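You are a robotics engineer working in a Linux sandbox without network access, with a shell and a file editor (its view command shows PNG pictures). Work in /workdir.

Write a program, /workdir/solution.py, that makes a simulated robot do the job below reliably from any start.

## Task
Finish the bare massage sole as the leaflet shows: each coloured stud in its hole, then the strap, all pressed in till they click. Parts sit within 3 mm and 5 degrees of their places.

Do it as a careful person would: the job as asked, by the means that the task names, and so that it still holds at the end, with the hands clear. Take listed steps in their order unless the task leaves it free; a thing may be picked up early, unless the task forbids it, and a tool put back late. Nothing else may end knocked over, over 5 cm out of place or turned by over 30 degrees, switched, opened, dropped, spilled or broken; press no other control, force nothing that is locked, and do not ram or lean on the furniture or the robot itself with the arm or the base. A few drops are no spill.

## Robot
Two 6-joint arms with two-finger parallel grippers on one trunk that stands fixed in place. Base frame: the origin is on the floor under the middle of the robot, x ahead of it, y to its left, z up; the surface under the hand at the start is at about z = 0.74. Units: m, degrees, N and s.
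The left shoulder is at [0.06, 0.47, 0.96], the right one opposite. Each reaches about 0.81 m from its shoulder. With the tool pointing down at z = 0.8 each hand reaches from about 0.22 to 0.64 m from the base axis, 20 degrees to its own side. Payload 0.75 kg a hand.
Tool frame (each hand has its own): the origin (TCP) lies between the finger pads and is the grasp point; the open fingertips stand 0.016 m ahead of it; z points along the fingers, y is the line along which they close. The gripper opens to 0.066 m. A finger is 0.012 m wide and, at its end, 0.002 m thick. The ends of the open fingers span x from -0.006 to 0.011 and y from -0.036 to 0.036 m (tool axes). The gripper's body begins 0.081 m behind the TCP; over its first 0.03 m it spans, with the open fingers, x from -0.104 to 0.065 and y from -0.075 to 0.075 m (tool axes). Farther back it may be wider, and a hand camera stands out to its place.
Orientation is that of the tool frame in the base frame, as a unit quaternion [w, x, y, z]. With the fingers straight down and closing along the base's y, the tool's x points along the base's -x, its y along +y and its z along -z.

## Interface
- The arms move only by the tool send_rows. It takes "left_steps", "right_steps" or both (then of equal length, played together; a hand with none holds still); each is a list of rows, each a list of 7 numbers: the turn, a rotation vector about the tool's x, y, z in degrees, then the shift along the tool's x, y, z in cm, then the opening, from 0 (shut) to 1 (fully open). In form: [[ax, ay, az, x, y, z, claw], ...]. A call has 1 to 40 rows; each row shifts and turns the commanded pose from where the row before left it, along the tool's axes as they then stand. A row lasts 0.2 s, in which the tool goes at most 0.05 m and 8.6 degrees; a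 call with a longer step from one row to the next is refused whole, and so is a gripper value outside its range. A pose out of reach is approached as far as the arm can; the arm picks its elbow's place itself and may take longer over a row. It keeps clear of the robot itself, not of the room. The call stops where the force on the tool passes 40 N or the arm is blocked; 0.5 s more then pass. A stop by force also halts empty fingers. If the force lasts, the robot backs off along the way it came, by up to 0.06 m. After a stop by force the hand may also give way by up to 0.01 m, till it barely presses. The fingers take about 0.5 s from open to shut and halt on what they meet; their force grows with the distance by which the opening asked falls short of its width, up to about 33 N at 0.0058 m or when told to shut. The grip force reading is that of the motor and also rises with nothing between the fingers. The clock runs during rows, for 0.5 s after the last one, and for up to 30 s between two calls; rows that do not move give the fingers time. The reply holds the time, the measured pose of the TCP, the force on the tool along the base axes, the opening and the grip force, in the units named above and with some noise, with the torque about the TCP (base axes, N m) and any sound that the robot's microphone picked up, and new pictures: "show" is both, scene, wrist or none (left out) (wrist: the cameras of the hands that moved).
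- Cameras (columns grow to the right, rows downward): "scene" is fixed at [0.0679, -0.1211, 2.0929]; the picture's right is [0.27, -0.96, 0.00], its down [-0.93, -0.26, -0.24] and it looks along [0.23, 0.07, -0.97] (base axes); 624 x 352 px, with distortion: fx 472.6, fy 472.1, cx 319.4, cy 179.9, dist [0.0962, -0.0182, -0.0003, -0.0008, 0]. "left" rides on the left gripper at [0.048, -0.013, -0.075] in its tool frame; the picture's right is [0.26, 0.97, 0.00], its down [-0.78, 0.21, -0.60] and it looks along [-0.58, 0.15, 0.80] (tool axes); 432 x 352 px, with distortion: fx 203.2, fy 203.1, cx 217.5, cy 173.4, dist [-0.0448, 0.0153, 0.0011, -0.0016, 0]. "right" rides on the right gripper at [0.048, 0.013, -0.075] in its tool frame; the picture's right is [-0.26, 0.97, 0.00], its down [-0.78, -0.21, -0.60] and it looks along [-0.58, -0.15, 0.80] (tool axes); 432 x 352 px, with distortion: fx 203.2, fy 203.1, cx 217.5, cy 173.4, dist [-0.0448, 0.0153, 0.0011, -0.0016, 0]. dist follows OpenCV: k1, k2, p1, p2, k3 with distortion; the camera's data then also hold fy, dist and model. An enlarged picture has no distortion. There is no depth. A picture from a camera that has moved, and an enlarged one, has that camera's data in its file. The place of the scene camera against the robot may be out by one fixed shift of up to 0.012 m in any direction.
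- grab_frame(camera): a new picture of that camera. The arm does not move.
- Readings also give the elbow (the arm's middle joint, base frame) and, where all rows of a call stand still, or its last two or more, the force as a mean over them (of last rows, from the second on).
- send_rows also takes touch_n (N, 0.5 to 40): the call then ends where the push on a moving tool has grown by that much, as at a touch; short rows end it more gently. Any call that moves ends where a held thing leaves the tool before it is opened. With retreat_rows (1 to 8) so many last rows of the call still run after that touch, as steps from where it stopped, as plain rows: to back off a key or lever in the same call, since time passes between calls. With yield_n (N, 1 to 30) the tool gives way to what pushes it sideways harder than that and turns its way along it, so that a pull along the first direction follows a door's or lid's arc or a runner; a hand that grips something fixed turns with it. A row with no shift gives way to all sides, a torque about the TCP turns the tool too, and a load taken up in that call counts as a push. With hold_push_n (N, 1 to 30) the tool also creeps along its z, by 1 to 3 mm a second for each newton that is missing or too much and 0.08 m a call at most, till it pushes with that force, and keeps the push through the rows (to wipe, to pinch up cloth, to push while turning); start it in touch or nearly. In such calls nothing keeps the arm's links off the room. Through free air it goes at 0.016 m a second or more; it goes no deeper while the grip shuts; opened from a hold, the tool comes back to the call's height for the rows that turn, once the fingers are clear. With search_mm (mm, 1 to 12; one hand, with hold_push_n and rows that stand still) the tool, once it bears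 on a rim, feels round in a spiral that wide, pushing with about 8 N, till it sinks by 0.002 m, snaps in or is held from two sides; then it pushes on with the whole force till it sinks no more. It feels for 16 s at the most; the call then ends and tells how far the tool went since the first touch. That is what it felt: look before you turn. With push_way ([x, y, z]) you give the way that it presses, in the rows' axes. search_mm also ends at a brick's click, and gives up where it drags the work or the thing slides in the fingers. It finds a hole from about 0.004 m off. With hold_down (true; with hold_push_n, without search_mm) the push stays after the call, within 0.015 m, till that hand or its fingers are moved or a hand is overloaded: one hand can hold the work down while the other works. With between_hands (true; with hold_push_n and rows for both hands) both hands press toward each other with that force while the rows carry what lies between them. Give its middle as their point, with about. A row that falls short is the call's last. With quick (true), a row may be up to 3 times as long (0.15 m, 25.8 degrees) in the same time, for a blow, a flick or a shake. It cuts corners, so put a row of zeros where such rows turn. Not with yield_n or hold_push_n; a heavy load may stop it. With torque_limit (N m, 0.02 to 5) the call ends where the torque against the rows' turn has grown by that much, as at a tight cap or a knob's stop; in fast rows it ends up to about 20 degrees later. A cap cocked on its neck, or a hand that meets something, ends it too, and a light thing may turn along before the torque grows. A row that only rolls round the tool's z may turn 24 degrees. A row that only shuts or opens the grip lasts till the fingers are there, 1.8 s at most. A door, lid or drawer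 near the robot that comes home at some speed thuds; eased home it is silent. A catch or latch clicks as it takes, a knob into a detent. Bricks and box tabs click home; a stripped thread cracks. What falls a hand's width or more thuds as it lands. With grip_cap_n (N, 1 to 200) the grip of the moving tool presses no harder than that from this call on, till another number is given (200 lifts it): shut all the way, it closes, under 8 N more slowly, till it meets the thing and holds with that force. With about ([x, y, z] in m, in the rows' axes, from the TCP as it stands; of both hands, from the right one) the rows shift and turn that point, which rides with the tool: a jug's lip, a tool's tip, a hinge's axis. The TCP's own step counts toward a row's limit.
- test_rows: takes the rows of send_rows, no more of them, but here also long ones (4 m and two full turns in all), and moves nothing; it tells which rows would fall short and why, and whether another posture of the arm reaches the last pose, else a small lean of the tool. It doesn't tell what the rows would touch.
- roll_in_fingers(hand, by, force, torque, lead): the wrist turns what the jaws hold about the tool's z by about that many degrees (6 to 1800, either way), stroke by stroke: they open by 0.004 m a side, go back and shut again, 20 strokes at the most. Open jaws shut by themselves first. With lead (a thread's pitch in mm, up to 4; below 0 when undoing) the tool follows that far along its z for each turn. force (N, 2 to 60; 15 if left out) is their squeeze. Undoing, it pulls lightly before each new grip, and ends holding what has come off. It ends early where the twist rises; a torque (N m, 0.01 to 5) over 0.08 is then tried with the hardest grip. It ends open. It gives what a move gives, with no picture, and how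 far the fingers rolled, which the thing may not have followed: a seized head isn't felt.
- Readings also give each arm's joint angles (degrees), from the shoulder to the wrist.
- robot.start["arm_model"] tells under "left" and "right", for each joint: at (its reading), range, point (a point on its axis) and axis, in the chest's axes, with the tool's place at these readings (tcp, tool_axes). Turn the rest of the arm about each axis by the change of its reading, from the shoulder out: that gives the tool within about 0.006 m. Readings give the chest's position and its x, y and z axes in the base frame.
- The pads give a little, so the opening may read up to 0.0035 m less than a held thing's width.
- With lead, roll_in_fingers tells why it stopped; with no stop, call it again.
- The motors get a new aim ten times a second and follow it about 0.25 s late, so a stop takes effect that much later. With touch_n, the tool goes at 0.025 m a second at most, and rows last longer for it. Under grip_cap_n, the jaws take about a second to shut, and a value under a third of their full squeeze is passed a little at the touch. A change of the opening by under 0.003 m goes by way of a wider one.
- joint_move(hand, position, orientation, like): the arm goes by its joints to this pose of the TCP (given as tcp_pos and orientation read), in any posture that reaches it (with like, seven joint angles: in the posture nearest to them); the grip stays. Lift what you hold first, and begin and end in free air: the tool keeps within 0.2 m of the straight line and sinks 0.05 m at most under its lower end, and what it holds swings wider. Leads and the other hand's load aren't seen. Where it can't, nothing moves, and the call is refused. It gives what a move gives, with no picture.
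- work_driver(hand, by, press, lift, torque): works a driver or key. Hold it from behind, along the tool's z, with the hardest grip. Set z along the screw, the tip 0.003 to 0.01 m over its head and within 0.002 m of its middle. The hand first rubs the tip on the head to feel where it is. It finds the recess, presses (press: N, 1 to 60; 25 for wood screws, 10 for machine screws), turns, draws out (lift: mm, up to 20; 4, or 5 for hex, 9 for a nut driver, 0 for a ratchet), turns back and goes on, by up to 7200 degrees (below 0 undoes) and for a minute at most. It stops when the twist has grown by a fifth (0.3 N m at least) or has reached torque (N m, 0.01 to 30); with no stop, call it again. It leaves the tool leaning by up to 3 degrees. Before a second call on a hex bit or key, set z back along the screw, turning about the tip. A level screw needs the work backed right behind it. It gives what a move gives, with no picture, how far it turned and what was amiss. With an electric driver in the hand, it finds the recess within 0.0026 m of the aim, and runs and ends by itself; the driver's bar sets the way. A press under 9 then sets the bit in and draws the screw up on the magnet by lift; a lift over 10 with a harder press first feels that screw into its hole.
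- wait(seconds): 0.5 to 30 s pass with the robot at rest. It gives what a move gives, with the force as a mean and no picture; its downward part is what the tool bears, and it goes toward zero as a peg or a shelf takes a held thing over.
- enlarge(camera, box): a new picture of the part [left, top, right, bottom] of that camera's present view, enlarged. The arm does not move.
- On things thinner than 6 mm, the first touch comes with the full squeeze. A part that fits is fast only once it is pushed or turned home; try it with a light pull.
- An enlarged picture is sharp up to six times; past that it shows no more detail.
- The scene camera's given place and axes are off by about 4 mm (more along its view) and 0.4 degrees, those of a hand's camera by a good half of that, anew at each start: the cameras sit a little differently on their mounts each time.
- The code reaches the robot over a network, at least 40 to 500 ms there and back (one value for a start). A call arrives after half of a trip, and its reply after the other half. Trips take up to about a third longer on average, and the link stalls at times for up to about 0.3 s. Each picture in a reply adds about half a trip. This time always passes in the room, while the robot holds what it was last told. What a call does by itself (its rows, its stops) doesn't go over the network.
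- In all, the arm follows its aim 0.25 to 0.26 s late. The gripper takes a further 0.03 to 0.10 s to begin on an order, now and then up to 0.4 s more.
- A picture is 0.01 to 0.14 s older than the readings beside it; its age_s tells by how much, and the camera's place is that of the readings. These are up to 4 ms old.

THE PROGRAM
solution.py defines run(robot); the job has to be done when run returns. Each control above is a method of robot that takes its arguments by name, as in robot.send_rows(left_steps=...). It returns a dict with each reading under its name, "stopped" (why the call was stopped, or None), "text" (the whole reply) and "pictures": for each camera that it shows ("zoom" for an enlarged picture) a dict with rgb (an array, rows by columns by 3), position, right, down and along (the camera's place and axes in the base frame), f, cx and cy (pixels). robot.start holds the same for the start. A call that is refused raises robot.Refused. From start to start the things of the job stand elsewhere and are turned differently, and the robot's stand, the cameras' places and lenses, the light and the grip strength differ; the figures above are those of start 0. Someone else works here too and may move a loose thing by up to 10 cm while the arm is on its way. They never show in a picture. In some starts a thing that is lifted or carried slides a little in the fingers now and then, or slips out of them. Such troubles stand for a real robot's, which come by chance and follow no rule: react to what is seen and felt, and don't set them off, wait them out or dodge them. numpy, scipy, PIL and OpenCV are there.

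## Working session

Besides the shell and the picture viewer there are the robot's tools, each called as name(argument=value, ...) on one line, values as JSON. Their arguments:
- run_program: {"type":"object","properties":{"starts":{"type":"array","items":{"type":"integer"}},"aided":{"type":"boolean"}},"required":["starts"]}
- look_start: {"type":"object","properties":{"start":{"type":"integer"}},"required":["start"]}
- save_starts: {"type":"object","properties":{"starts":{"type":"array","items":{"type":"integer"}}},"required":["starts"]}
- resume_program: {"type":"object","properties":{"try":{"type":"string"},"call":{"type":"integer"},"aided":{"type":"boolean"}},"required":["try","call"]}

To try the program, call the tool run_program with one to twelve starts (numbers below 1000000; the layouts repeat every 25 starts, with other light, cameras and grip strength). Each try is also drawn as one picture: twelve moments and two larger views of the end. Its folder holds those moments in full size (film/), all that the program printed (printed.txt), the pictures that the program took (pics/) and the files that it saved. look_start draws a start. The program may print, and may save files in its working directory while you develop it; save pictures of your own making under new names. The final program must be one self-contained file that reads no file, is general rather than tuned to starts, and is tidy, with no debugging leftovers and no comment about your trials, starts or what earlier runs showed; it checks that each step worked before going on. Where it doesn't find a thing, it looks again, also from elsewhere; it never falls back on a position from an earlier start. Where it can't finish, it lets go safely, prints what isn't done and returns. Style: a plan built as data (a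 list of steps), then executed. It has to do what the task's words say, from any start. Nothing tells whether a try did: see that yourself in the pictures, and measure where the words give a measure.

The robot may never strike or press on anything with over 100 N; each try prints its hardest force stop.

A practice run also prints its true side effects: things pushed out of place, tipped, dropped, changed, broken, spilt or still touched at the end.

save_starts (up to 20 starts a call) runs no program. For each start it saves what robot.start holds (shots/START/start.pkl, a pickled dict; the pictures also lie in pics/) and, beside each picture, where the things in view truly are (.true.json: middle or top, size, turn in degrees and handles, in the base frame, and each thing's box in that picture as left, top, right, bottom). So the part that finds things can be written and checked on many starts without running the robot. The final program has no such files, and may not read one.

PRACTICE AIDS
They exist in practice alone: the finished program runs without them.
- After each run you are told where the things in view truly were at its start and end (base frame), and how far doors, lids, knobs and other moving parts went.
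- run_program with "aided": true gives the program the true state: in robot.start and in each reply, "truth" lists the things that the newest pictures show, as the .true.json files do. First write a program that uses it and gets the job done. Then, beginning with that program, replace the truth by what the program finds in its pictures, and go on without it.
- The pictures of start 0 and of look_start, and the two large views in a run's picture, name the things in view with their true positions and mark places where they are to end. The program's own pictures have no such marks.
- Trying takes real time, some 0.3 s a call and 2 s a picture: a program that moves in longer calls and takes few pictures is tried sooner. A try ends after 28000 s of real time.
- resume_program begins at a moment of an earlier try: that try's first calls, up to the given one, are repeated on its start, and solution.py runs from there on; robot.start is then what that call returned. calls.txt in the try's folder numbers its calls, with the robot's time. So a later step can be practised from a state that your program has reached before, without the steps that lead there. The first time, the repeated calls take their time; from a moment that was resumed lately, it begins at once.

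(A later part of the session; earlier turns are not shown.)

run_program(starts=[501,502,504,506,507,508,510,514,515,517,520,523], aided=false)

```text
start 501: the program ran to its end; ended at 1381 s after 563 calls; force stops 0; side effects: none; picture: runs/038_start501/film.png
truly, at the start (base frame, m): bare massage sole middle [0.462, -0.147, 0.752], turned -92.0 degrees; red stud middle [0.28, 0.03, 0.752], turned -87.0 degrees; green stud middle [0.281, -0.085, 0.752], turned 33.0 degrees; white stud middle [0.27, 0.08, 0.752], turned 154.0 degrees; yellow stud middle [0.474, 0.076, 0.756], turned -90.0 degrees; red stud middle [0.592, 0.125, 0.752], turned 133.0 degrees; green stud middle [0.332, -0.093, 0.749], turned -180.0 degrees; yellow stud middle [0.462, -0.053, 0.752], turned 49.0 degrees; red stud middle [0.534, 0.021, 0.752], turned -104.0 degrees; green stud middle [0.297, -0.019, 0.752], turned 18.0 degrees; white stud middle [0.533, 0.179, 0.752], turned 25.0 degrees; yellow stud middle [0.334, 0.14, 0.752], turned 25.0 degrees; yellow stud middle [0.435, 0.134, 0.752], turned -6.0 degrees; slipper strap middle [0.567, -0.017, 0.772], turned -88.0 degrees; shelf support middle [0.342, 0.223, 0.746], turned 95.0 degrees; shelf support middle [0.438, 0.223, 0.746], turned 86.0 degrees
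truly, at the end (base frame, m): bare massage sole middle [0.459, -0.152, 0.752], turned -91.0 degrees; red stud middle [0.557, -0.136, 0.766], turned -141.0 degrees; green stud middle [0.447, -0.131, 0.766], turned -16.0 degrees; white stud middle [0.521, -0.152, 0.766], turned 128.0 degrees; yellow stud middle [0.483, -0.134, 0.766], turned -131.0 degrees; red stud middle [0.413, -0.131, 0.766], turned 45.0 degrees; green stud middle [0.413, -0.167, 0.766], turned -64.0 degrees; yellow stud middle [0.35, -0.132, 0.766], turned 16.0 degrees; red stud middle [0.483, -0.17, 0.766], turned -95.0 degrees; green stud middle [0.557, -0.174, 0.766], turned 7.0 degrees; white stud middle [0.381, -0.15, 0.766], turned -40.0 degrees; yellow stud middle [0.35, -0.166, 0.766], turned -44.0 degrees; yellow stud middle [0.447, -0.169, 0.766], turned -40.0 degrees; slipper strap middle [0.483, -0.152, 0.788], turned -91.0 degrees; shelf support middle [0.342, 0.223, 0.746], turned 95.0 degrees; header post middle [0.412, 0.325, 0.747], turned -90.0 degrees
Setback: the red part has not clicked, or has popped loose
All twelve studs and the strap have clicked home.

start 502: the program ran to its end; ended at 906 s after 458 calls; force stops 0; side effects: none; picture: runs/038_start502/film.png
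truly, at the start (base frame, m): bare massage sole middle [0.45, -0.042, 0.752], turned -93.0 degrees; red stud middle [0.279, 0.254, 0.752], turned 136.0 degrees; green stud middle [0.322, 0.235, 0.752], turned -7.0 degrees; white stud middle [0.368, 0.244, 0.752], turned -32.0 degrees; yellow stud middle [0.434, 0.212, 0.752], turned -69.0 degrees; red stud middle [0.567, 0.063, 0.752], turned 128.0 degrees; green stud middle [0.51, 0.093, 0.752], turned -163.0 degrees; yellow stud middle [0.273, -0.01, 0.752], turned -153.0 degrees; red stud middle [0.506, 0.266, 0.752], turned -12.0 degrees; green stud middle [0.302, 0.066, 0.752], turned 46.0 degrees; white stud middle [0.292, 0.111, 0.752], turned -27.0 degrees; yellow stud middle [0.561, 0.224, 0.752], turned -62.0 degrees; yellow stud middle [0.299, 0.186, 0.752], turned 100.0 degrees; slipper strap middle [0.571, 0.14, 0.772], turned -93.0 degrees; shelf support middle [0.342, 0.323, 0.746], turned 95.0 degrees; shelf support middle [0.438, 0.323, 0.746], turned 86.0 degrees
truly, at the end (base frame, m): bare massage sole middle [0.448, -0.038, 0.752], turned -94.0 degrees; red stud middle [0.403, -0.015, 0.766], turned -176.0 degrees; green stud middle [0.401, -0.051, 0.766], turned 43.0 degrees; white stud middle [0.37, -0.032, 0.766], turned -33.0 degrees; red stud middle [0.547, -0.027, 0.766], turned 67.0 degrees; green stud middle [0.437, -0.017, 0.766], turned 144.0 degrees; yellow stud middle [0.338, -0.047, 0.766], turned 147.0 degrees; green stud middle [0.544, -0.065, 0.766], turned 20.0 degrees; white stud middle [0.51, -0.042, 0.766], turned -71.0 degrees; yellow stud middle [0.34, -0.013, 0.766], turned -101.0 degrees; yellow stud middle [0.435, -0.055, 0.766], turned -128.0 degrees; slipper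 strap middle [0.472, -0.039, 0.788], turned -94.0 degrees; shelf support middle [0.342, 0.323, 0.746], turned 95.0 degrees; shelf support middle [0.438, 0.323, 0.746], turned 86.0 degrees
Setback: the white part has not clicked, or has popped loose
All twelve studs and the strap have clicked home.

start 504: the program ran to its end; ended at 1220 s after 527 calls; force stops 0; side effects: none; picture: runs/038_start504/film.png
truly, at the start (base frame, m): bare massage sole middle [0.46, -0.236, 0.752], turned -90.0 degrees; red stud middle [0.282, -0.003, 0.752], turned -178.0 degrees; green stud middle [0.565, -0.114, 0.752], turned 73.0 degrees; white stud middle [0.302, 0.04, 0.752], turned -58.0 degrees; yellow stud middle [0.474, -0.024, 0.756], turned -90.0 degrees; red stud middle [0.295, -0.194, 0.752], turned 153.0 degrees; green stud middle [0.286, -0.138, 0.752], turned 102.0 degrees; yellow stud middle [0.502, 0.061, 0.752], turned 42.0 degrees; red stud middle [0.432, -0.154, 0.752], turned 54.0 degrees; green stud middle [0.352, -0.153, 0.752], turned 75.0 degrees; white stud middle [0.474, -0.116, 0.756], turned -90.0 degrees; yellow stud middle [0.434, 0.056, 0.752], turned -97.0 degrees; yellow stud middle [0.381, 0.045, 0.752], turned 62.0 degrees; slipper strap middle [0.581, -0.022, 0.772], turned -133.0 degrees; shelf support middle [0.342, 0.123, 0.746], turned 95.0 degrees; shelf support middle [0.438, 0.123, 0.746], turned 86.0 degrees
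truly, at the end (base frame, m): bare massage sole middle [0.45, -0.234, 0.752], turned -90.0 degrees; green stud middle [0.548, -0.256, 0.766], turned 51.0 degrees; white stud middle [0.372, -0.233, 0.766], turned -104.0 degrees; yellow stud middle [0.341, -0.25, 0.766], turned -65.0 degrees; red stud middle [0.404, -0.214, 0.766], turned -168.0 degrees; green stud middle [0.404, -0.25, 0.766], turned 19.0 degrees; yellow stud middle [0.438, -0.252, 0.766], turned -156.0 degrees; red stud middle [0.548, -0.218, 0.766], turned 33.0 degrees; green stud middle [0.438, -0.214, 0.766], turned 55.0 degrees; white stud middle [0.512, -0.234, 0.766], turned -98.0 degrees; yellow stud middle [0.474, -0.216, 0.766], turned -153.0 degrees; yellow stud middle [0.341, -0.216, 0.766], turned -10.0 degrees; slipper strap middle [0.474, -0.234, 0.788], turned -91.0 degrees; shelf support middle [0.342, 0.123, 0.746], turned 95.0 degrees; header post middle [0.412, 0.225, 0.747], turned -90.0 degrees; header post middle [0.412, 0.275, 0.747], turned -90.0 degrees
Setback: the yellow part has not clicked, or has popped loose
Setback: the yellow part has not clicked, or has popped loose
All twelve studs and the strap have clicked home.

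start 506: the program ran to its end; ended at 1412 s after 621 calls; force stops 0; side effects: none; picture: runs/038_start506/film.png
truly, at the start (base frame, m): bare massage sole middle [0.46, -0.135, 0.752], turned -90.0 degrees; red stud middle [0.373, 0.156, 0.749], turned 8.0 degrees; green stud middle [0.283, 0.087, 0.752], turned 168.0 degrees; white stud middle [0.293, -0.059, 0.752], turned 11.0 degrees; yellow stud middle [0.288, 0.156, 0.752], turned -15.0 degrees; red stud middle [0.414, 0.175, 0.752], turned -69.0 degrees; green stud middle [0.352, 0.147, 0.752], turned 172.0 degrees; yellow stud middle [0.275, 0.041, 0.752], turned -151.0 degrees; red stud middle [0.56, -0.043, 0.752], turned 144.0 degrees; green stud middle [0.273, -0.019, 0.752], turned 11.0 degrees; white stud middle [0.532, 0.172, 0.752], turned -29.0 degrees; yellow stud middle [0.28, -0.146, 0.752], turned -9.0 degrees; yellow stud middle [0.619, 0.154, 0.752], turned -151.0 degrees; slipper strap middle [0.553, 0.05, 0.772], turned -50.0 degrees; finished massage slipper middle [0.46, -0.284, 0.78], turned -92.0 degrees; shelf support middle [0.342, 0.223, 0.746], turned 95.0 degrees
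truly, at the end (base frame, m): bare massage sole middle [0.456, -0.133, 0.752], turned -93.0 degrees; red stud middle [0.411, -0.111, 0.766], turned -27.0 degrees; green stud middle [0.553, -0.159, 0.766], turned 115.0 degrees; white stud middle [0.518, -0.136, 0.766], turned -24.0 degrees; yellow stud middle [0.481, -0.116, 0.766], turned -35.0 degrees; red stud middle [0.479, -0.152, 0.766], turned -60.0 degrees; green stud middle [0.409, -0.147, 0.766], turned -178.0 degrees; yellow stud middle [0.348, -0.11, 0.766], turned 117.0 degrees; red stud middle [0.555, -0.121, 0.766], turned 141.0 degrees; green stud middle [0.445, -0.112, 0.766], turned 68.0 degrees; white stud middle [0.378, -0.129, 0.766], turned -88.0 degrees; yellow stud middle [0.346, -0.144, 0.766], turned -52.0 degrees; yellow stud middle [0.443, -0.15, 0.766], turned 137.0 degrees; slipper strap middle [0.48, -0.134, 0.788], turned -93.0 degrees; shelf support middle [0.342, 0.223, 0.746], turned 95.0 degrees; header post middle [0.412, 0.325, 0.747], turned -90.0 degrees
Setback: the white part has not clicked, or has popped loose
All twelve studs and the strap have clicked home.

start 507: the program ran to its end; ended at 1385 s after 632 calls; force stops 0; side effects: none; picture: runs/038_start507/film.png
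truly, at the start (base frame, m): bare massage sole middle [0.481, -0.138, 0.752], turned -89.0 degrees; red stud middle [0.381, 0.143, 0.752], turned 110.0 degrees; green stud middle [0.277, -0.049, 0.752], turned 91.0 degrees; white stud middle [0.304, -0.099, 0.752], turned -135.0 degrees; yellow stud middle [0.287, 0.001, 0.752], turned -58.0 degrees; red stud middle [0.321, -0.055, 0.752], turned -20.0 degrees; green stud middle [0.54, 0.139, 0.752], turned -92.0 degrees; yellow stud middle [0.57, -0.054, 0.752], turned 52.0 degrees; red stud middle [0.28, 0.149, 0.752], turned 88.0 degrees; green stud middle [0.506, 0.143, 0.752], turned -1.0 degrees; white stud middle [0.635, 0.165, 0.752], turned -37.0 degrees; yellow stud middle [0.285, 0.112, 0.752], turned 124.0 degrees; yellow stud middle [0.401, -0.074, 0.752], turned -158.0 degrees; slipper strap middle [0.584, 0.063, 0.772], turned -102.0 degrees; finished massage slipper middle [0.46, -0.284, 0.78], turned -92.0 degrees; shelf support middle [0.342, 0.223, 0.746], turned 95.0 degrees
truly, at the end (base frame, m): bare massage sole middle [0.481, -0.14, 0.752], turned -90.0 degrees; red stud middle [0.435, -0.12, 0.766], turned 46.0 degrees; green stud middle [0.579, -0.16, 0.766], turned 32.0 degrees; white stud middle [0.543, -0.139, 0.766], turned -140.0 degrees; yellow stud middle [0.372, -0.122, 0.766], turned 21.0 degrees; red stud middle [0.579, -0.122, 0.766], turned -51.0 degrees; green stud middle [0.435, -0.156, 0.766], turned 172.0 degrees; yellow stud middle [0.469, -0.157, 0.766], turned 19.0 degrees; red stud middle [0.505, -0.157, 0.766], turned 6.0 degrees; green stud middle [0.469, -0.119, 0.766], turned -43.0 degrees; white stud middle [0.403, -0.139, 0.766], turned 25.0 degrees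; yellow stud middle [0.505, -0.121, 0.766], turned 89.0 degrees; yellow stud middle [0.372, -0.156, 0.766], turned -79.0 degrees; slipper strap middle [0.505, -0.139, 0.788], turned -90.0 degrees; shelf support middle [0.342, 0.223, 0.746], turned 95.0 degrees; header post middle [0.412, 0.325, 0.747], turned -90.0 degrees
Setback: the yellow part has not clicked, or has popped loose
All twelve studs and the strap have clicked home.

start 508: the program ran to its end; ended at 1518 s after 688 calls; force stops 0; side effects: none; picture: runs/038_start508/film.png
truly, at the start (base frame, m): bare massage sole middle [0.51, -0.182, 0.752], turned -90.0 degrees; red stud middle [0.321, -0.086, 0.752], turned -114.0 degrees; green stud middle [0.458, 0.101, 0.752], turned 92.0 degrees; white stud middle [0.315, 0.045, 0.752], turned 84.0 degrees; yellow stud middle [0.307, 0.081, 0.752], turned 119.0 degrees; red stud middle [0.336, -0.03, 0.752], turned 91.0 degrees; green stud middle [0.335, -0.163, 0.752], turned -2.0 degrees; yellow stud middle [0.576, 0.089, 0.752], turned 33.0 degrees; red stud middle [0.576, -0.063, 0.752], turned 15.0 degrees; green stud middle [0.525, 0.083, 0.752], turned 30.0 degrees; white stud middle [0.633, -0.069, 0.752], turned -149.0 degrees; yellow stud middle [0.344, 0.101, 0.752], turned 102.0 degrees; yellow stud middle [0.388, 0.101, 0.752], turned 53.0 degrees; slipper strap middle [0.626, 0.018, 0.772], turned -167.0 degrees; shelf support middle [0.392, 0.173, 0.746], turned 95.0 degrees; shelf support middle [0.488, 0.173, 0.746], turned 86.0 degrees
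truly, at the end (base frame, m): bare massage sole middle [0.499, -0.179, 0.752], turned -89.0 degrees; red stud middle [0.524, -0.196, 0.766], turned -152.0 degrees; green stud middle [0.487, -0.158, 0.766], turned 38.0 degrees; yellow stud middle [0.39, -0.163, 0.766], turned 67.0 degrees; red stud middle [0.597, -0.16, 0.766], turned 58.0 degrees; green stud middle [0.598, -0.198, 0.766], turned -62.0 degrees; yellow stud middle [0.488, -0.196, 0.766], turned -6.0 degrees; red stud middle [0.453, -0.16, 0.766], turned 44.0 degrees; green stud middle [0.454, -0.196, 0.766], turned -34.0 degrees; white stud middle [0.421, -0.179, 0.766], turned -88.0 degrees; yellow stud middle [0.391, -0.197, 0.766], turned -98.0 degrees; yellow stud middle [0.523, -0.16, 0.766], turned 45.0 degrees; slipper strap middle [0.523, -0.178, 0.788], turned -89.0 degrees; shelf support middle [0.392, 0.173, 0.746], turned 95.0 degrees
Setback: the red part has not clicked, or has popped loose
Setback: the red part has not clicked, or has popped loose
Setback: the yellow part has not clicked, or has popped loose
Setback: the yellow part has not clicked, or has popped loose
All twelve studs and the strap have clicked home.

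start 510: the program ran to its end; ended at 1315 s after 632 calls; force stops 0; side effects: none; picture: runs/038_start510/film.png
truly, at the start (base frame, m): bare massage sole middle [0.46, -0.136, 0.752], turned -90.0 degrees; red stud middle [0.303, 0.115, 0.752], turned 5.0 degrees; green stud middle [0.327, 0.156, 0.752], turned -148.0 degrees; white stud middle [0.382, 0.077, 0.756], turned -86.0 degrees; yellow stud middle [0.41, 0.152, 0.752], turned 136.0 degrees; red stud middle [0.283, -0.1, 0.752], turned -163.0 degrees; green stud middle [0.536, -0.02, 0.752], turned -84.0 degrees; yellow stud middle [0.285, 0.067, 0.752], turned 26.0 degrees; red stud middle [0.36, -0.054, 0.752], turned 134.0 degrees; green stud middle [0.441, 0.11, 0.752], turned -107.0 degrees; white stud middle [0.282, 0.007, 0.752], turned 132.0 degrees; yellow stud middle [0.522, 0.165, 0.752], turned 1.0 degrees; yellow stud middle [0.577, -0.023, 0.752], turned 137.0 degrees; slipper strap middle [0.55, 0.085, 0.772], turned 99.0 degrees; shelf support middle [0.342, 0.223, 0.746], turned 95.0 degrees; shelf support middle [0.438, 0.223, 0.746], turned 86.0 degrees
truly, at the end (base frame, m): bare massage sole middle [0.456, -0.138, 0.752], turned -87.0 degrees; red stud middle [0.409, -0.121, 0.766], turned -31.0 degrees; green stud middle [0.443, -0.118, 0.766], turned 154.0 degrees; white stud middle [0.378, -0.142, 0.766], turned -81.0 degrees; yellow stud middle [0.479, -0.118, 0.766], turned 106.0 degrees; red stud middle [0.481, -0.154, 0.766], turned 160.0 degrees; green stud middle [0.555, -0.153, 0.766], turned -83.0 degrees; yellow stud middle [0.346, -0.126, 0.766], turned -34.0 degrees; red stud middle [0.553, -0.115, 0.766], turned 121.0 degrees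; green stud middle [0.411, -0.157, 0.766], turned -141.0 degrees; white stud middle [0.518, -0.134, 0.766], turned 85.0 degrees; yellow stud middle [0.445, -0.156, 0.766], turned -39.0 degrees; yellow stud middle [0.348, -0.16, 0.766], turned 108.0 degrees; slipper strap middle [0.48, -0.136, 0.788], turned 93.0 degrees; shelf support middle [0.342, 0.223, 0.746], turned 95.0 degrees; header post middle [0.412, 0.325, 0.747], turned -90.0 degrees
Setback: the red part has not clicked, or has popped loose
Setback: the green part has not clicked, or has popped loose
Setback: the yellow part has not clicked, or has popped loose
All twelve studs and the strap have clicked home.

start 514: the program ran to its end; ended at 1631 s after 721 calls; force stops 0; side effects: none; picture: runs/038_start514/film.png
truly, at the start (base frame, m): bare massage sole middle [0.487, -0.091, 0.752], turned -89.0 degrees; red stud middle [0.538, 0.066, 0.752], turned 99.0 degrees; green stud middle [0.418, -0.002, 0.752], turned -107.0 degrees; white stud middle [0.293, -0.055, 0.752], turned -173.0 degrees; yellow stud middle [0.302, 0.077, 0.752], turned 72.0 degrees; red stud middle [0.47, -0.03, 0.752], turned 89.0 degrees; green stud middle [0.286, 0.157, 0.752], turned -6.0 degrees; yellow stud middle [0.365, 0.197, 0.752], turned 77.0 degrees; red stud middle [0.302, -0.101, 0.752], turned 2.0 degrees; green stud middle [0.46, 0.203, 0.752], turned 133.0 degrees; white stud middle [0.599, 0.02, 0.752], turned -89.0 degrees; yellow stud middle [0.541, 0.209, 0.752], turned -112.0 degrees; yellow stud middle [0.469, 0.162, 0.752], turned 54.0 degrees; slipper strap middle [0.58, 0.097, 0.772], turned -87.0 degrees; shelf support middle [0.342, 0.273, 0.746], turned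 95.0 degrees; shelf support middle [0.438, 0.273, 0.746], turned 86.0 degrees
truly, at the end (base frame, m): bare massage sole middle [0.492, -0.1, 0.752], turned -89.0 degrees; red stud middle [0.517, -0.117, 0.766], turned -134.0 degrees; green stud middle [0.48, -0.079, 0.766], turned -135.0 degrees; white stud middle [0.554, -0.098, 0.766], turned 165.0 degrees; yellow stud middle [0.383, -0.083, 0.766], turned 72.0 degrees; red stud middle [0.446, -0.081, 0.766], turned 136.0 degrees; green stud middle [0.591, -0.119, 0.766], turned -51.0 degrees; yellow stud middle [0.481, -0.117, 0.766], turned 37.0 degrees; red stud middle [0.59, -0.081, 0.766], turned -60.0 degrees; green stud middle [0.447, -0.117, 0.766], turned 57.0 degrees; white stud middle [0.414, -0.1, 0.766], turned -129.0 degrees; yellow stud middle [0.384, -0.117, 0.766], turned -157.0 degrees; yellow stud middle [0.516, -0.081, 0.766], turned 12.0 degrees; slipper strap middle [0.516, -0.099, 0.788], turned -89.0 degrees; shelf support middle [0.342, 0.273, 0.746], turned 95.0 degrees; header post middle [0.412, 0.375, 0.747], turned -90.0 degrees
Setback: the fingers did not close on the green part
Setback: the yellow part has not clicked, or has popped loose
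Setback: the yellow part has not clicked, or has popped loose
All twelve studs and the strap have clicked home.

start 515: the program ran to its end; ended at 1033 s after 462 calls; force stops 0; side effects: none; picture: runs/038_start515/film.png
truly, at the start (base frame, m): bare massage sole middle [0.462, -0.047, 0.752], turned -91.0 degrees; red stud middle [0.326, 0.049, 0.752], turned 59.0 degrees; green stud middle [0.484, 0.212, 0.752], turned 162.0 degrees; white stud middle [0.349, 0.24, 0.752], turned -83.0 degrees; yellow stud middle [0.606, 0.191, 0.752], turned -68.0 degrees; red stud middle [0.497, 0.302, 0.752], turned -103.0 degrees; green stud middle [0.612, 0.074, 0.752], turned -178.0 degrees; yellow stud middle [0.27, 0.144, 0.752], turned 38.0 degrees; red stud middle [0.277, 0.035, 0.752], turned -63.0 degrees; green stud middle [0.551, 0.229, 0.752], turned -176.0 degrees; white stud middle [0.278, 0.234, 0.752], turned 127.0 degrees; yellow stud middle [0.379, 0.05, 0.752], turned 104.0 degrees; yellow stud middle [0.467, 0.045, 0.752], turned 102.0 degrees; slipper strap middle [0.542, 0.097, 0.772], turned -81.0 degrees; header board middle [0.58, 0.37, 0.779], turned -90.0 degrees; shelf support middle [0.438, 0.323, 0.746], turned 86.0 degrees
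truly, at the end (base frame, m): bare massage sole middle [0.464, -0.051, 0.752], turned -92.0 degrees; red stud middle [0.562, -0.036, 0.766], turned 30.0 degrees; green stud middle [0.453, -0.03, 0.766], turned -180.0 degrees; white stud middle [0.526, -0.052, 0.766], turned -15.0 degrees; yellow stud middle [0.356, -0.03, 0.766], turned -104.0 degrees; red stud middle [0.419, -0.03, 0.766], turned -146.0 degrees; green stud middle [0.418, -0.066, 0.766], turned 149.0 degrees; yellow stud middle [0.451, -0.068, 0.766], turned -27.0 degrees; red stud middle [0.487, -0.069, 0.766], turned -121.0 degrees; green stud middle [0.561, -0.074, 0.766], turned 104.0 degrees; white stud middle [0.386, -0.048, 0.766], turned 168.0 degrees; yellow stud middle [0.355, -0.064, 0.766], turned 94.0 degrees; yellow stud middle [0.489, -0.033, 0.766], turned 98.0 degrees; slipper strap middle [0.488, -0.051, 0.788], turned -92.0 degrees; shelf support middle [0.342, 0.323, 0.746], turned 95.0 degrees
Setback: the yellow part has not clicked, or has popped loose
All twelve studs and the strap have clicked home.

start 517: the program ran to its end; ended at 1415 s after 567 calls; force stops 0; side effects: none; picture: runs/038_start517/film.png
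truly, at the start (base frame, m): bare massage sole middle [0.556, -0.183, 0.752], turned -89.0 degrees; red stud middle [0.351, 0.048, 0.752], turned 25.0 degrees; green stud middle [0.572, -0.048, 0.752], turned 19.0 degrees; white stud middle [0.57, 0.123, 0.752], turned -61.0 degrees; yellow stud middle [0.625, -0.061, 0.752], turned 84.0 degrees; red stud middle [0.327, 0.098, 0.752], turned -101.0 degrees; green stud middle [0.327, -0.005, 0.752], turned -50.0 degrees; yellow stud middle [0.393, 0.065, 0.752], turned 55.0 degrees; red stud middle [0.387, -0.019, 0.756], turned -44.0 degrees; green stud middle [0.577, 0.064, 0.752], turned -142.0 degrees; white stud middle [0.48, 0.062, 0.75], turned -142.0 degrees; yellow stud middle [0.344, -0.126, 0.752], turned -144.0 degrees; yellow stud middle [0.434, 0.091, 0.752], turned -126.0 degrees; slipper strap middle [0.658, 0.026, 0.772], turned -106.0 degrees; shelf support middle [0.392, 0.173, 0.746], turned 95.0 degrees; finished massage slipper middle [0.51, -0.334, 0.78], turned -92.0 degrees
truly, at the end (base frame, m): bare massage sole middle [0.505, -0.167, 0.752], turned -91.0 degrees; red stud middle [0.459, -0.147, 0.766], turned 5.0 degrees; green stud middle [0.493, -0.146, 0.766], turned -8.0 degrees; white stud middle [0.427, -0.165, 0.766], turned -83.0 degrees; yellow stud middle [0.492, -0.184, 0.766], turned 34.0 degrees; green stud middle [0.602, -0.189, 0.766], turned -85.0 degrees; yellow stud middle [0.395, -0.182, 0.766], turned 76.0 degrees; red stud middle [0.603, -0.151, 0.766], turned -69.0 degrees; green stud middle [0.458, -0.183, 0.766], turned 147.0 degrees; white stud middle [0.567, -0.168, 0.766], turned 54.0 degrees; yellow stud middle [0.396, -0.148, 0.766], turned -148.0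 degrees; slipper strap middle [0.529, -0.167, 0.788], turned -91.0 degrees; shelf support middle [0.392, 0.173, 0.746], turned 95.0 degrees
Setback: the sole has been moved
Setback: the yellow part has not clicked, or has popped loose
All twelve studs and the strap have clicked home.

start 520: the program ran to its end; ended at 1333 s after 579 calls; force stops 1, the hardest at 40 N; side effects: none; picture: runs/038_start520/film.png
truly, at the start (base frame, m): bare massage sole middle [0.476, -0.036, 0.752], turned -90.0 degrees; red stud middle [0.275, 0.166, 0.752], turned 27.0 degrees; green stud middle [0.346, 0.049, 0.752], turned -127.0 degrees; white stud middle [0.538, 0.065, 0.752], turned 29.0 degrees; yellow stud middle [0.296, -0.039, 0.752], turned -43.0 degrees; red stud middle [0.471, 0.254, 0.752], turned 129.0 degrees; green stud middle [0.332, 0.23, 0.752], turned -41.0 degrees; yellow stud middle [0.526, 0.192, 0.752], turned 51.0 degrees; red stud middle [0.474, 0.13, 0.756], turned -90.0 degrees; green stud middle [0.283, 0.027, 0.752], turned -103.0 degrees; white stud middle [0.516, 0.258, 0.752], turned 143.0 degrees; yellow stud middle [0.415, 0.049, 0.752], turned 173.0 degrees; yellow stud middle [0.428, 0.246, 0.752], turned 159.0 degrees; slipper strap middle [0.588, 0.151, 0.772], turned -85.0 degrees; shelf support middle [0.342, 0.323, 0.746], turned 95.0 degrees; shelf support middle [0.438, 0.323, 0.746], turned 86.0 degrees
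truly, at the end (base frame, m): bare massage sole middle [0.469, -0.029, 0.752], turned -94.0 degrees; red stud middle [0.568, -0.018, 0.766], turned -27.0 degrees; green stud middle [0.566, -0.056, 0.766], turned -139.0 degrees; white stud middle [0.531, -0.033, 0.766], turned 152.0 degrees; yellow stud middle [0.359, -0.038, 0.766], turned -45.0 degrees; red stud middle [0.425, -0.006, 0.766], turned 33.0 degrees; green stud middle [0.422, -0.042, 0.766], turned -100.0 degrees; yellow stud middle [0.362, -0.004, 0.766], turned 31.0 degrees; red stud middle [0.492, -0.048, 0.766], turned -71.0 degrees; green stud middle [0.459, -0.008, 0.766], turned -148.0 degrees; white stud middle [0.391, -0.023, 0.766], turned 115.0 degrees; yellow stud middle [0.494, -0.012, 0.766], turned 162.0 degrees; yellow stud middle [0.456, -0.045, 0.766], turned 109.0 degrees; slipper strap middle [0.493, -0.03, 0.788], turned -94.0 degrees; shelf support middle [0.342, 0.323, 0.746], turned 95.0 degrees
Setback: the white part has slid in the fingers
Setback: there is no red part where it was expected
Setback: stopped in row 1 (left hand): the force on the tool passed its limit at 40 N (the readings are from after the stop); the commanded pose is now the measured one
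Setback: the yellow part has not clicked, or has popped loose
All twelve studs and the strap have clicked home.

start 523: the program ran to its end; ended at 1359 s after 602 calls; force stops 0; side effects: none; picture: runs/038_start523/film.png
truly, at the start (base frame, m): bare massage sole middle [0.501, -0.19, 0.752], turned -88.0 degrees; red stud middle [0.331, 0.109, 0.752], turned -149.0 degrees; green stud middle [0.551, 0.128, 0.752], turned 148.0 degrees; white stud middle [0.347, -0.03, 0.752], turned 1.0 degrees; yellow stud middle [0.645, -0.072, 0.752], turned -114.0 degrees; red stud middle [0.371, 0.073, 0.752], turned -81.0 degrees; green stud middle [0.491, 0.064, 0.752], turned 147.0 degrees; yellow stud middle [0.332, 0.016, 0.752], turned -157.0 degrees; red stud middle [0.56, 0.003, 0.752], turned -138.0 degrees; green stud middle [0.421, 0.103, 0.752], turned -31.0 degrees; white stud middle [0.503, -0.101, 0.75], turned 36.0 degrees; yellow stud middle [0.342, -0.079, 0.752], turned 50.0 degrees; yellow stud middle [0.328, -0.234, 0.752], turned -158.0 degrees; slipper strap middle [0.633, 0.011, 0.772], turned -77.0 degrees; finished massage slipper middle [0.51, -0.334, 0.78], turned -92.0 degrees; shelf support middle [0.392, 0.173, 0.746], turned 95.0 degrees
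truly, at the end (base frame, m): bare massage sole middle [0.493, -0.195, 0.752], turned -88.0 degrees; red stud middle [0.518, -0.212, 0.766], turned 175.0 degrees; green stud middle [0.448, -0.213, 0.766], turned 82.0 degrees; white stud middle [0.415, -0.197, 0.766], turned 10.0 degrees; yellow stud middle [0.482, -0.213, 0.766], turned -70.0 degrees; red stud middle [0.591, -0.175, 0.766], turned -106.0 degrees; green stud middle [0.481, -0.175, 0.766], turned 89.0 degrees; yellow stud middle [0.384, -0.181, 0.766], turned 48.0 degrees; red stud middle [0.447, -0.177, 0.766], turned -86.0 degrees; green stud middle [0.592, -0.213, 0.766], turned -89.0 degrees; white stud middle [0.555, -0.193, 0.766], turned -3.0 degrees; yellow stud middle [0.385, -0.215, 0.766], turned 67.0 degrees; slipper strap middle [0.517, -0.194, 0.788], turned -88.0 degrees; shelf support middle [0.392, 0.173, 0.746], turned 95.0 degrees
Setback: the red part has not clicked, or has popped loose
All twelve studs and the strap have clicked home.
```

```bash
cd /workdir && cmp solution.py final_038.py && echo same && wc solution.py && cat last.py && cat ends035.txt 2>/dev/null; ls; ls tries 2>/dev/null | tail -30
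```

```text
same
 1721 10299 86702 solution.py
import sys,glob,json,cv2,numpy as np
import solution as S
class C:
    table_colour=np.full(3,90.)
    def correct_camera(s,p,a): return p,a
ends={int(l.split()[0]):list(map(int,l.split('|')[0].split()[1:3])) for l in open(sys.argv[2])}
out=[]
for n,(x,y) in ends.items():
    fs=sorted(glob.glob(f'runs/{sys.argv[1]}_start{n}/pics/*_zoom.json'),key=lambda f:int(f.split('/')[-1].split('_')[0]));vs=[]
    for f in fs[::-1]:
        j=json.load(open(f))
        if j['position'][2]>1.3: vs.append(S.View(dict(j,rgb=cv2.imread(f[:-4]+'png')[...,::-1]),C()))
        elif vs: break
    t=S.Overhead(vs,.77).rgb;r,c=x-180,y+520
    im=np.uint8(np.clip(t[r-155:r+155,c-75:c+75]*150/np.median(t[r-155:r+155,c-75:c+75,0]),0,255))[::-1,::-1,::-1]
    im=cv2.resize(im,None,fx=1.4,fy=1.4);cv2.putText(im,str(n),(3,16),0,.6,(255,255,255),2);out.append(im)
out+=[out[0]*0]*(-len(out)%6)
cv2.imwrite('v/a.png',np.vstack([np.hstack(out[i:i+6]) for i in range(0,len(out),6)]))
423 504 -189 -88|g 459 -207|w 566 -187|y 493 -207|r 601 -169|g 491 -169|y 395 -175|r 457 -171|g 603 -207|w 426 -191|y 396 -209|s 528 -188
400 458 -84 -91|r 482 -102|g 447 -63|w 380 -82|y 349 -98|r 413 -63|g 412 -99|y 483 -66|r 556 -68|g 556 -106|w 520 -84|y 350 -64|y 446 -101|s 482 -84
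403 456 -93 91|r 503 -111|g 502 -75|w 534 -92|y 566 -108|r 359 -112|g 469 -113|y 468 -75|r 432 -76|g 358 -74|w 394 -94|y 565 -74|y 433 -112|s 432 -94
405 460 -147 -89|r 558 -129|g 558 -167|y 351 -131|g 414 -164|y 448 -165|r 414 -128|g 448 -127|w 382 -148|y 351 -165|s 484 -146
409 459 -240 -91|r 557 -224|g 447 -219|w 521 -240|y 483 -222|g 413 -256|y 350 -255|r 413 -220|g 557 -262|w 381 -238|y 350 -221|y 447 -257|s 483 -240
411 419 -35 -91|r 442 -53|g 372 -50|w 481 -35|y 309 -48|r 373 -14|g 516 -57|y 406 -52|r 517 -19|g 407 -14|w 341 -32|y 310 -14|s 443 -35
412 458 -185 -91|r 413 -165|g 447 -164|w 520 -186|y 483 -167|r 557 -170|g 556 -208|y 350 -165|r 482 -203|g 412 -201|w 380 -183|y 349 -199|y 446 -202|s 482 -185
413 454 -138 -90|r 552 -120|g 442 -118|w 376 -138|y 442 -156|r 408 -119|g 552 -158|y 478 -119|r 478 -155|g 408 -155|w 516 -137|y 345 -155|y 345 -121|s 478 -137
416 513 -247 -84|r 465 -233|g 469 -269|w 575 -239|y 403 -242|r 609 -219|g 613 -256|g 499 -228|w 436 -255|y 407 -276|y 503 -266|s 537 -244
418 541 -96 -88|r 494 -78|g 528 -76|w 603 -93|y 530 -114|r 638 -74|g 496 -114|y 564 -76|r 566 -112|g 640 -112|w 463 -98|y 433 -116|y 431 -82|s 565 -94
421 519 -195 -90|r 617 -178|g 617 -216|w 441 -194|y 507 -212|r 473 -175|g 507 -174|y 543 -177|r 543 -213|g 473 -211|w 581 -195|y 410 -211|y 410 -177|s 543 -195
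422 496 -243 -89|r 449 -225|g 483 -223|w 558 -242|y 386 -228|r 593 -224|g 594 -262|y 387 -262|g 450 -260|w 418 -244|y 484 -261|y 519 -224|s 520 -242
__pycache__
a1.py
a2.py
a3.py
a4.py
a5.py
a6.py
b0.py
b1.py
b10.py
b11.py
b12.py
b13.py
b14.py
b15.py
b16.py
b17.py
b2.py
b3.py
b4.py
b5.py
b6.py
b7.py
b8.py
b9.py
build.sh
c1.py
c2.py
c23.pkl
c3.py
c4.py
c5.py
c6.py
c7.py
c8.py
cal.pkl
chk.py
ctl.pkl
d1.py
d2.py
d3.py
d4.py
d5.py
d6.py
d7.py
d8.py
d9.py
dev.py
dv.py
e1.py
e2.py
e3.py
e4.py
e5.py
e6.py
e7.py
e8.py
e9.py
ed.py
ends035.txt
final_029.py
final_035.py
final_038.py
hz.py
last.py
lib0.py
lib1.py
log.txt
m1.py
miss.py
mkres.py
mont.py
pics
runs
shots
show.py
sol.py
solution.py
src
src_024
src_025
src_029
src_034
src_035
src_037
src_038
start0
strapD.pkl
sumlog.py
surv.py
t1.py
t2.py
t3.py
tab.py
tops.pkl
tr.py
v
vf.py
wrap.py
x1.py
x2.py
x4.py
xr.py
```

```bash
cd /workdir && cat > ends038.txt <<E
501 459 -152 -91|
502 448 -38 -94|
504 450 -234 -90|
506 456 -133 -93|
507 481 -140 -90|
508 499 -179 -89|
510 456 -138 -87|
514 492 -100 -89|
515 464 -51 -92|
517 505 -167 -91|
520 469 -29 -94|
523 493 -195 -88|
E
python3 last.py 038 ends038.txt; ls runs | grep 038; ls runs/038_start520; cat runs/038_start520/printed.txt
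```

```text
038_start501
038_start502
038_start504
038_start506
038_start507
038_start508
038_start510
038_start514
038_start515
038_start517
038_start520
038_start523
calls.txt
film
film.png
pics
printed.txt
solution.py
Setback: the white part has slid in the fingers
Setback: there is no red part where it was expected
Setback: stopped in row 1 (left hand): the force on the tool passed its limit at 40 N (the readings are from after the stop); the commanded pose is now the measured one
Setback: the yellow part has not clicked, or has popped loose
All twelve studs and the strap have clicked home.
```

View /workdir/v/a.png

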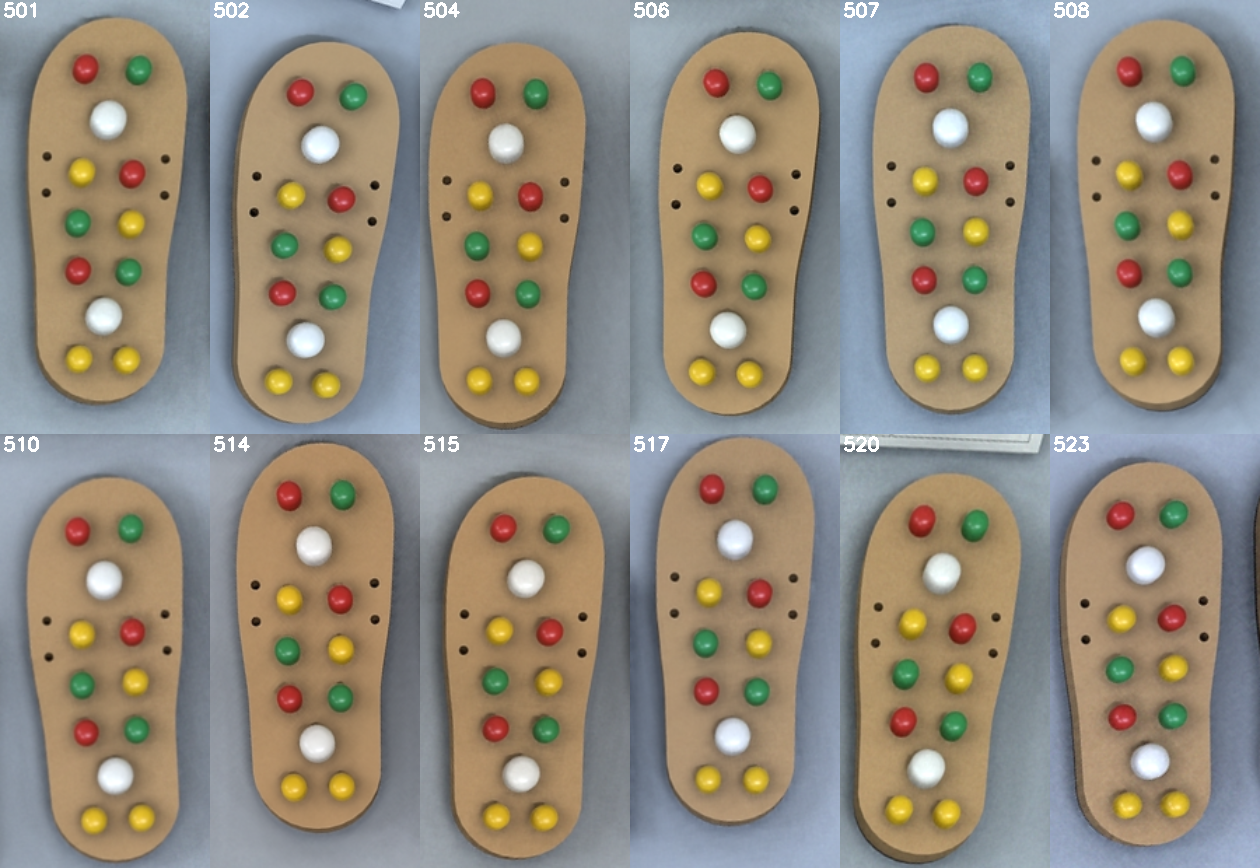

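```bash
cd /workdir && for d in runs/038_*; do cmp -s $d/solution.py solution.py && echo -n "same "; echo $d $(grep -c "not clicked" $d/printed.txt); done; cat runs/038_*/printed.txt | sed 's/\(red\|green\|yellow\|white\)/X/' | sort | uniq -c; grep -n -i -B6 -A4 "limit at 40" runs/038_start520/calls.txt | cut -c1-260; head -5 runs/038_start520/calls.txt | cut -c1-200; ls runs/038_start520/film
```

```text
same runs/038_start501 1
same runs/038_start502 1
same runs/038_start504 2
same runs/038_start506 1
same runs/038_start507 1
same runs/038_start508 4
same runs/038_start510 3
same runs/038_start514 2
same runs/038_start515 1
same runs/038_start517 1
same runs/038_start520 1
same runs/038_start523 1
     12 All twelve studs and the strap have clicked home.
      1 Setback: stopped in row 1 (left hand): the force on the tool passed its limit at 40 N (the readings are from after the stop); the commanded pose is now the measuX one
     19 Setback: the X part has not clicked, or has popped loose
      1 Setback: the X part has slid in the fingers
      1 Setback: the fingers did not close on the X part
      1 Setback: the sole has been moved
      1 Setback: there is no X part where it was expected
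1 1.7 s send_rows
2 3.4 s send_rows
3 5.1 s send_rows
4 6.7 s send_rows
5 8.4 s send_rows
00_0s.png
01_36s.png
02_84s.png
03_133s.png
04_231s.png
05_341s.png
06_426s.png
07_593s.png
08_824s.png
09_1021s.png
10_1199s.png
11_1333s.png
```

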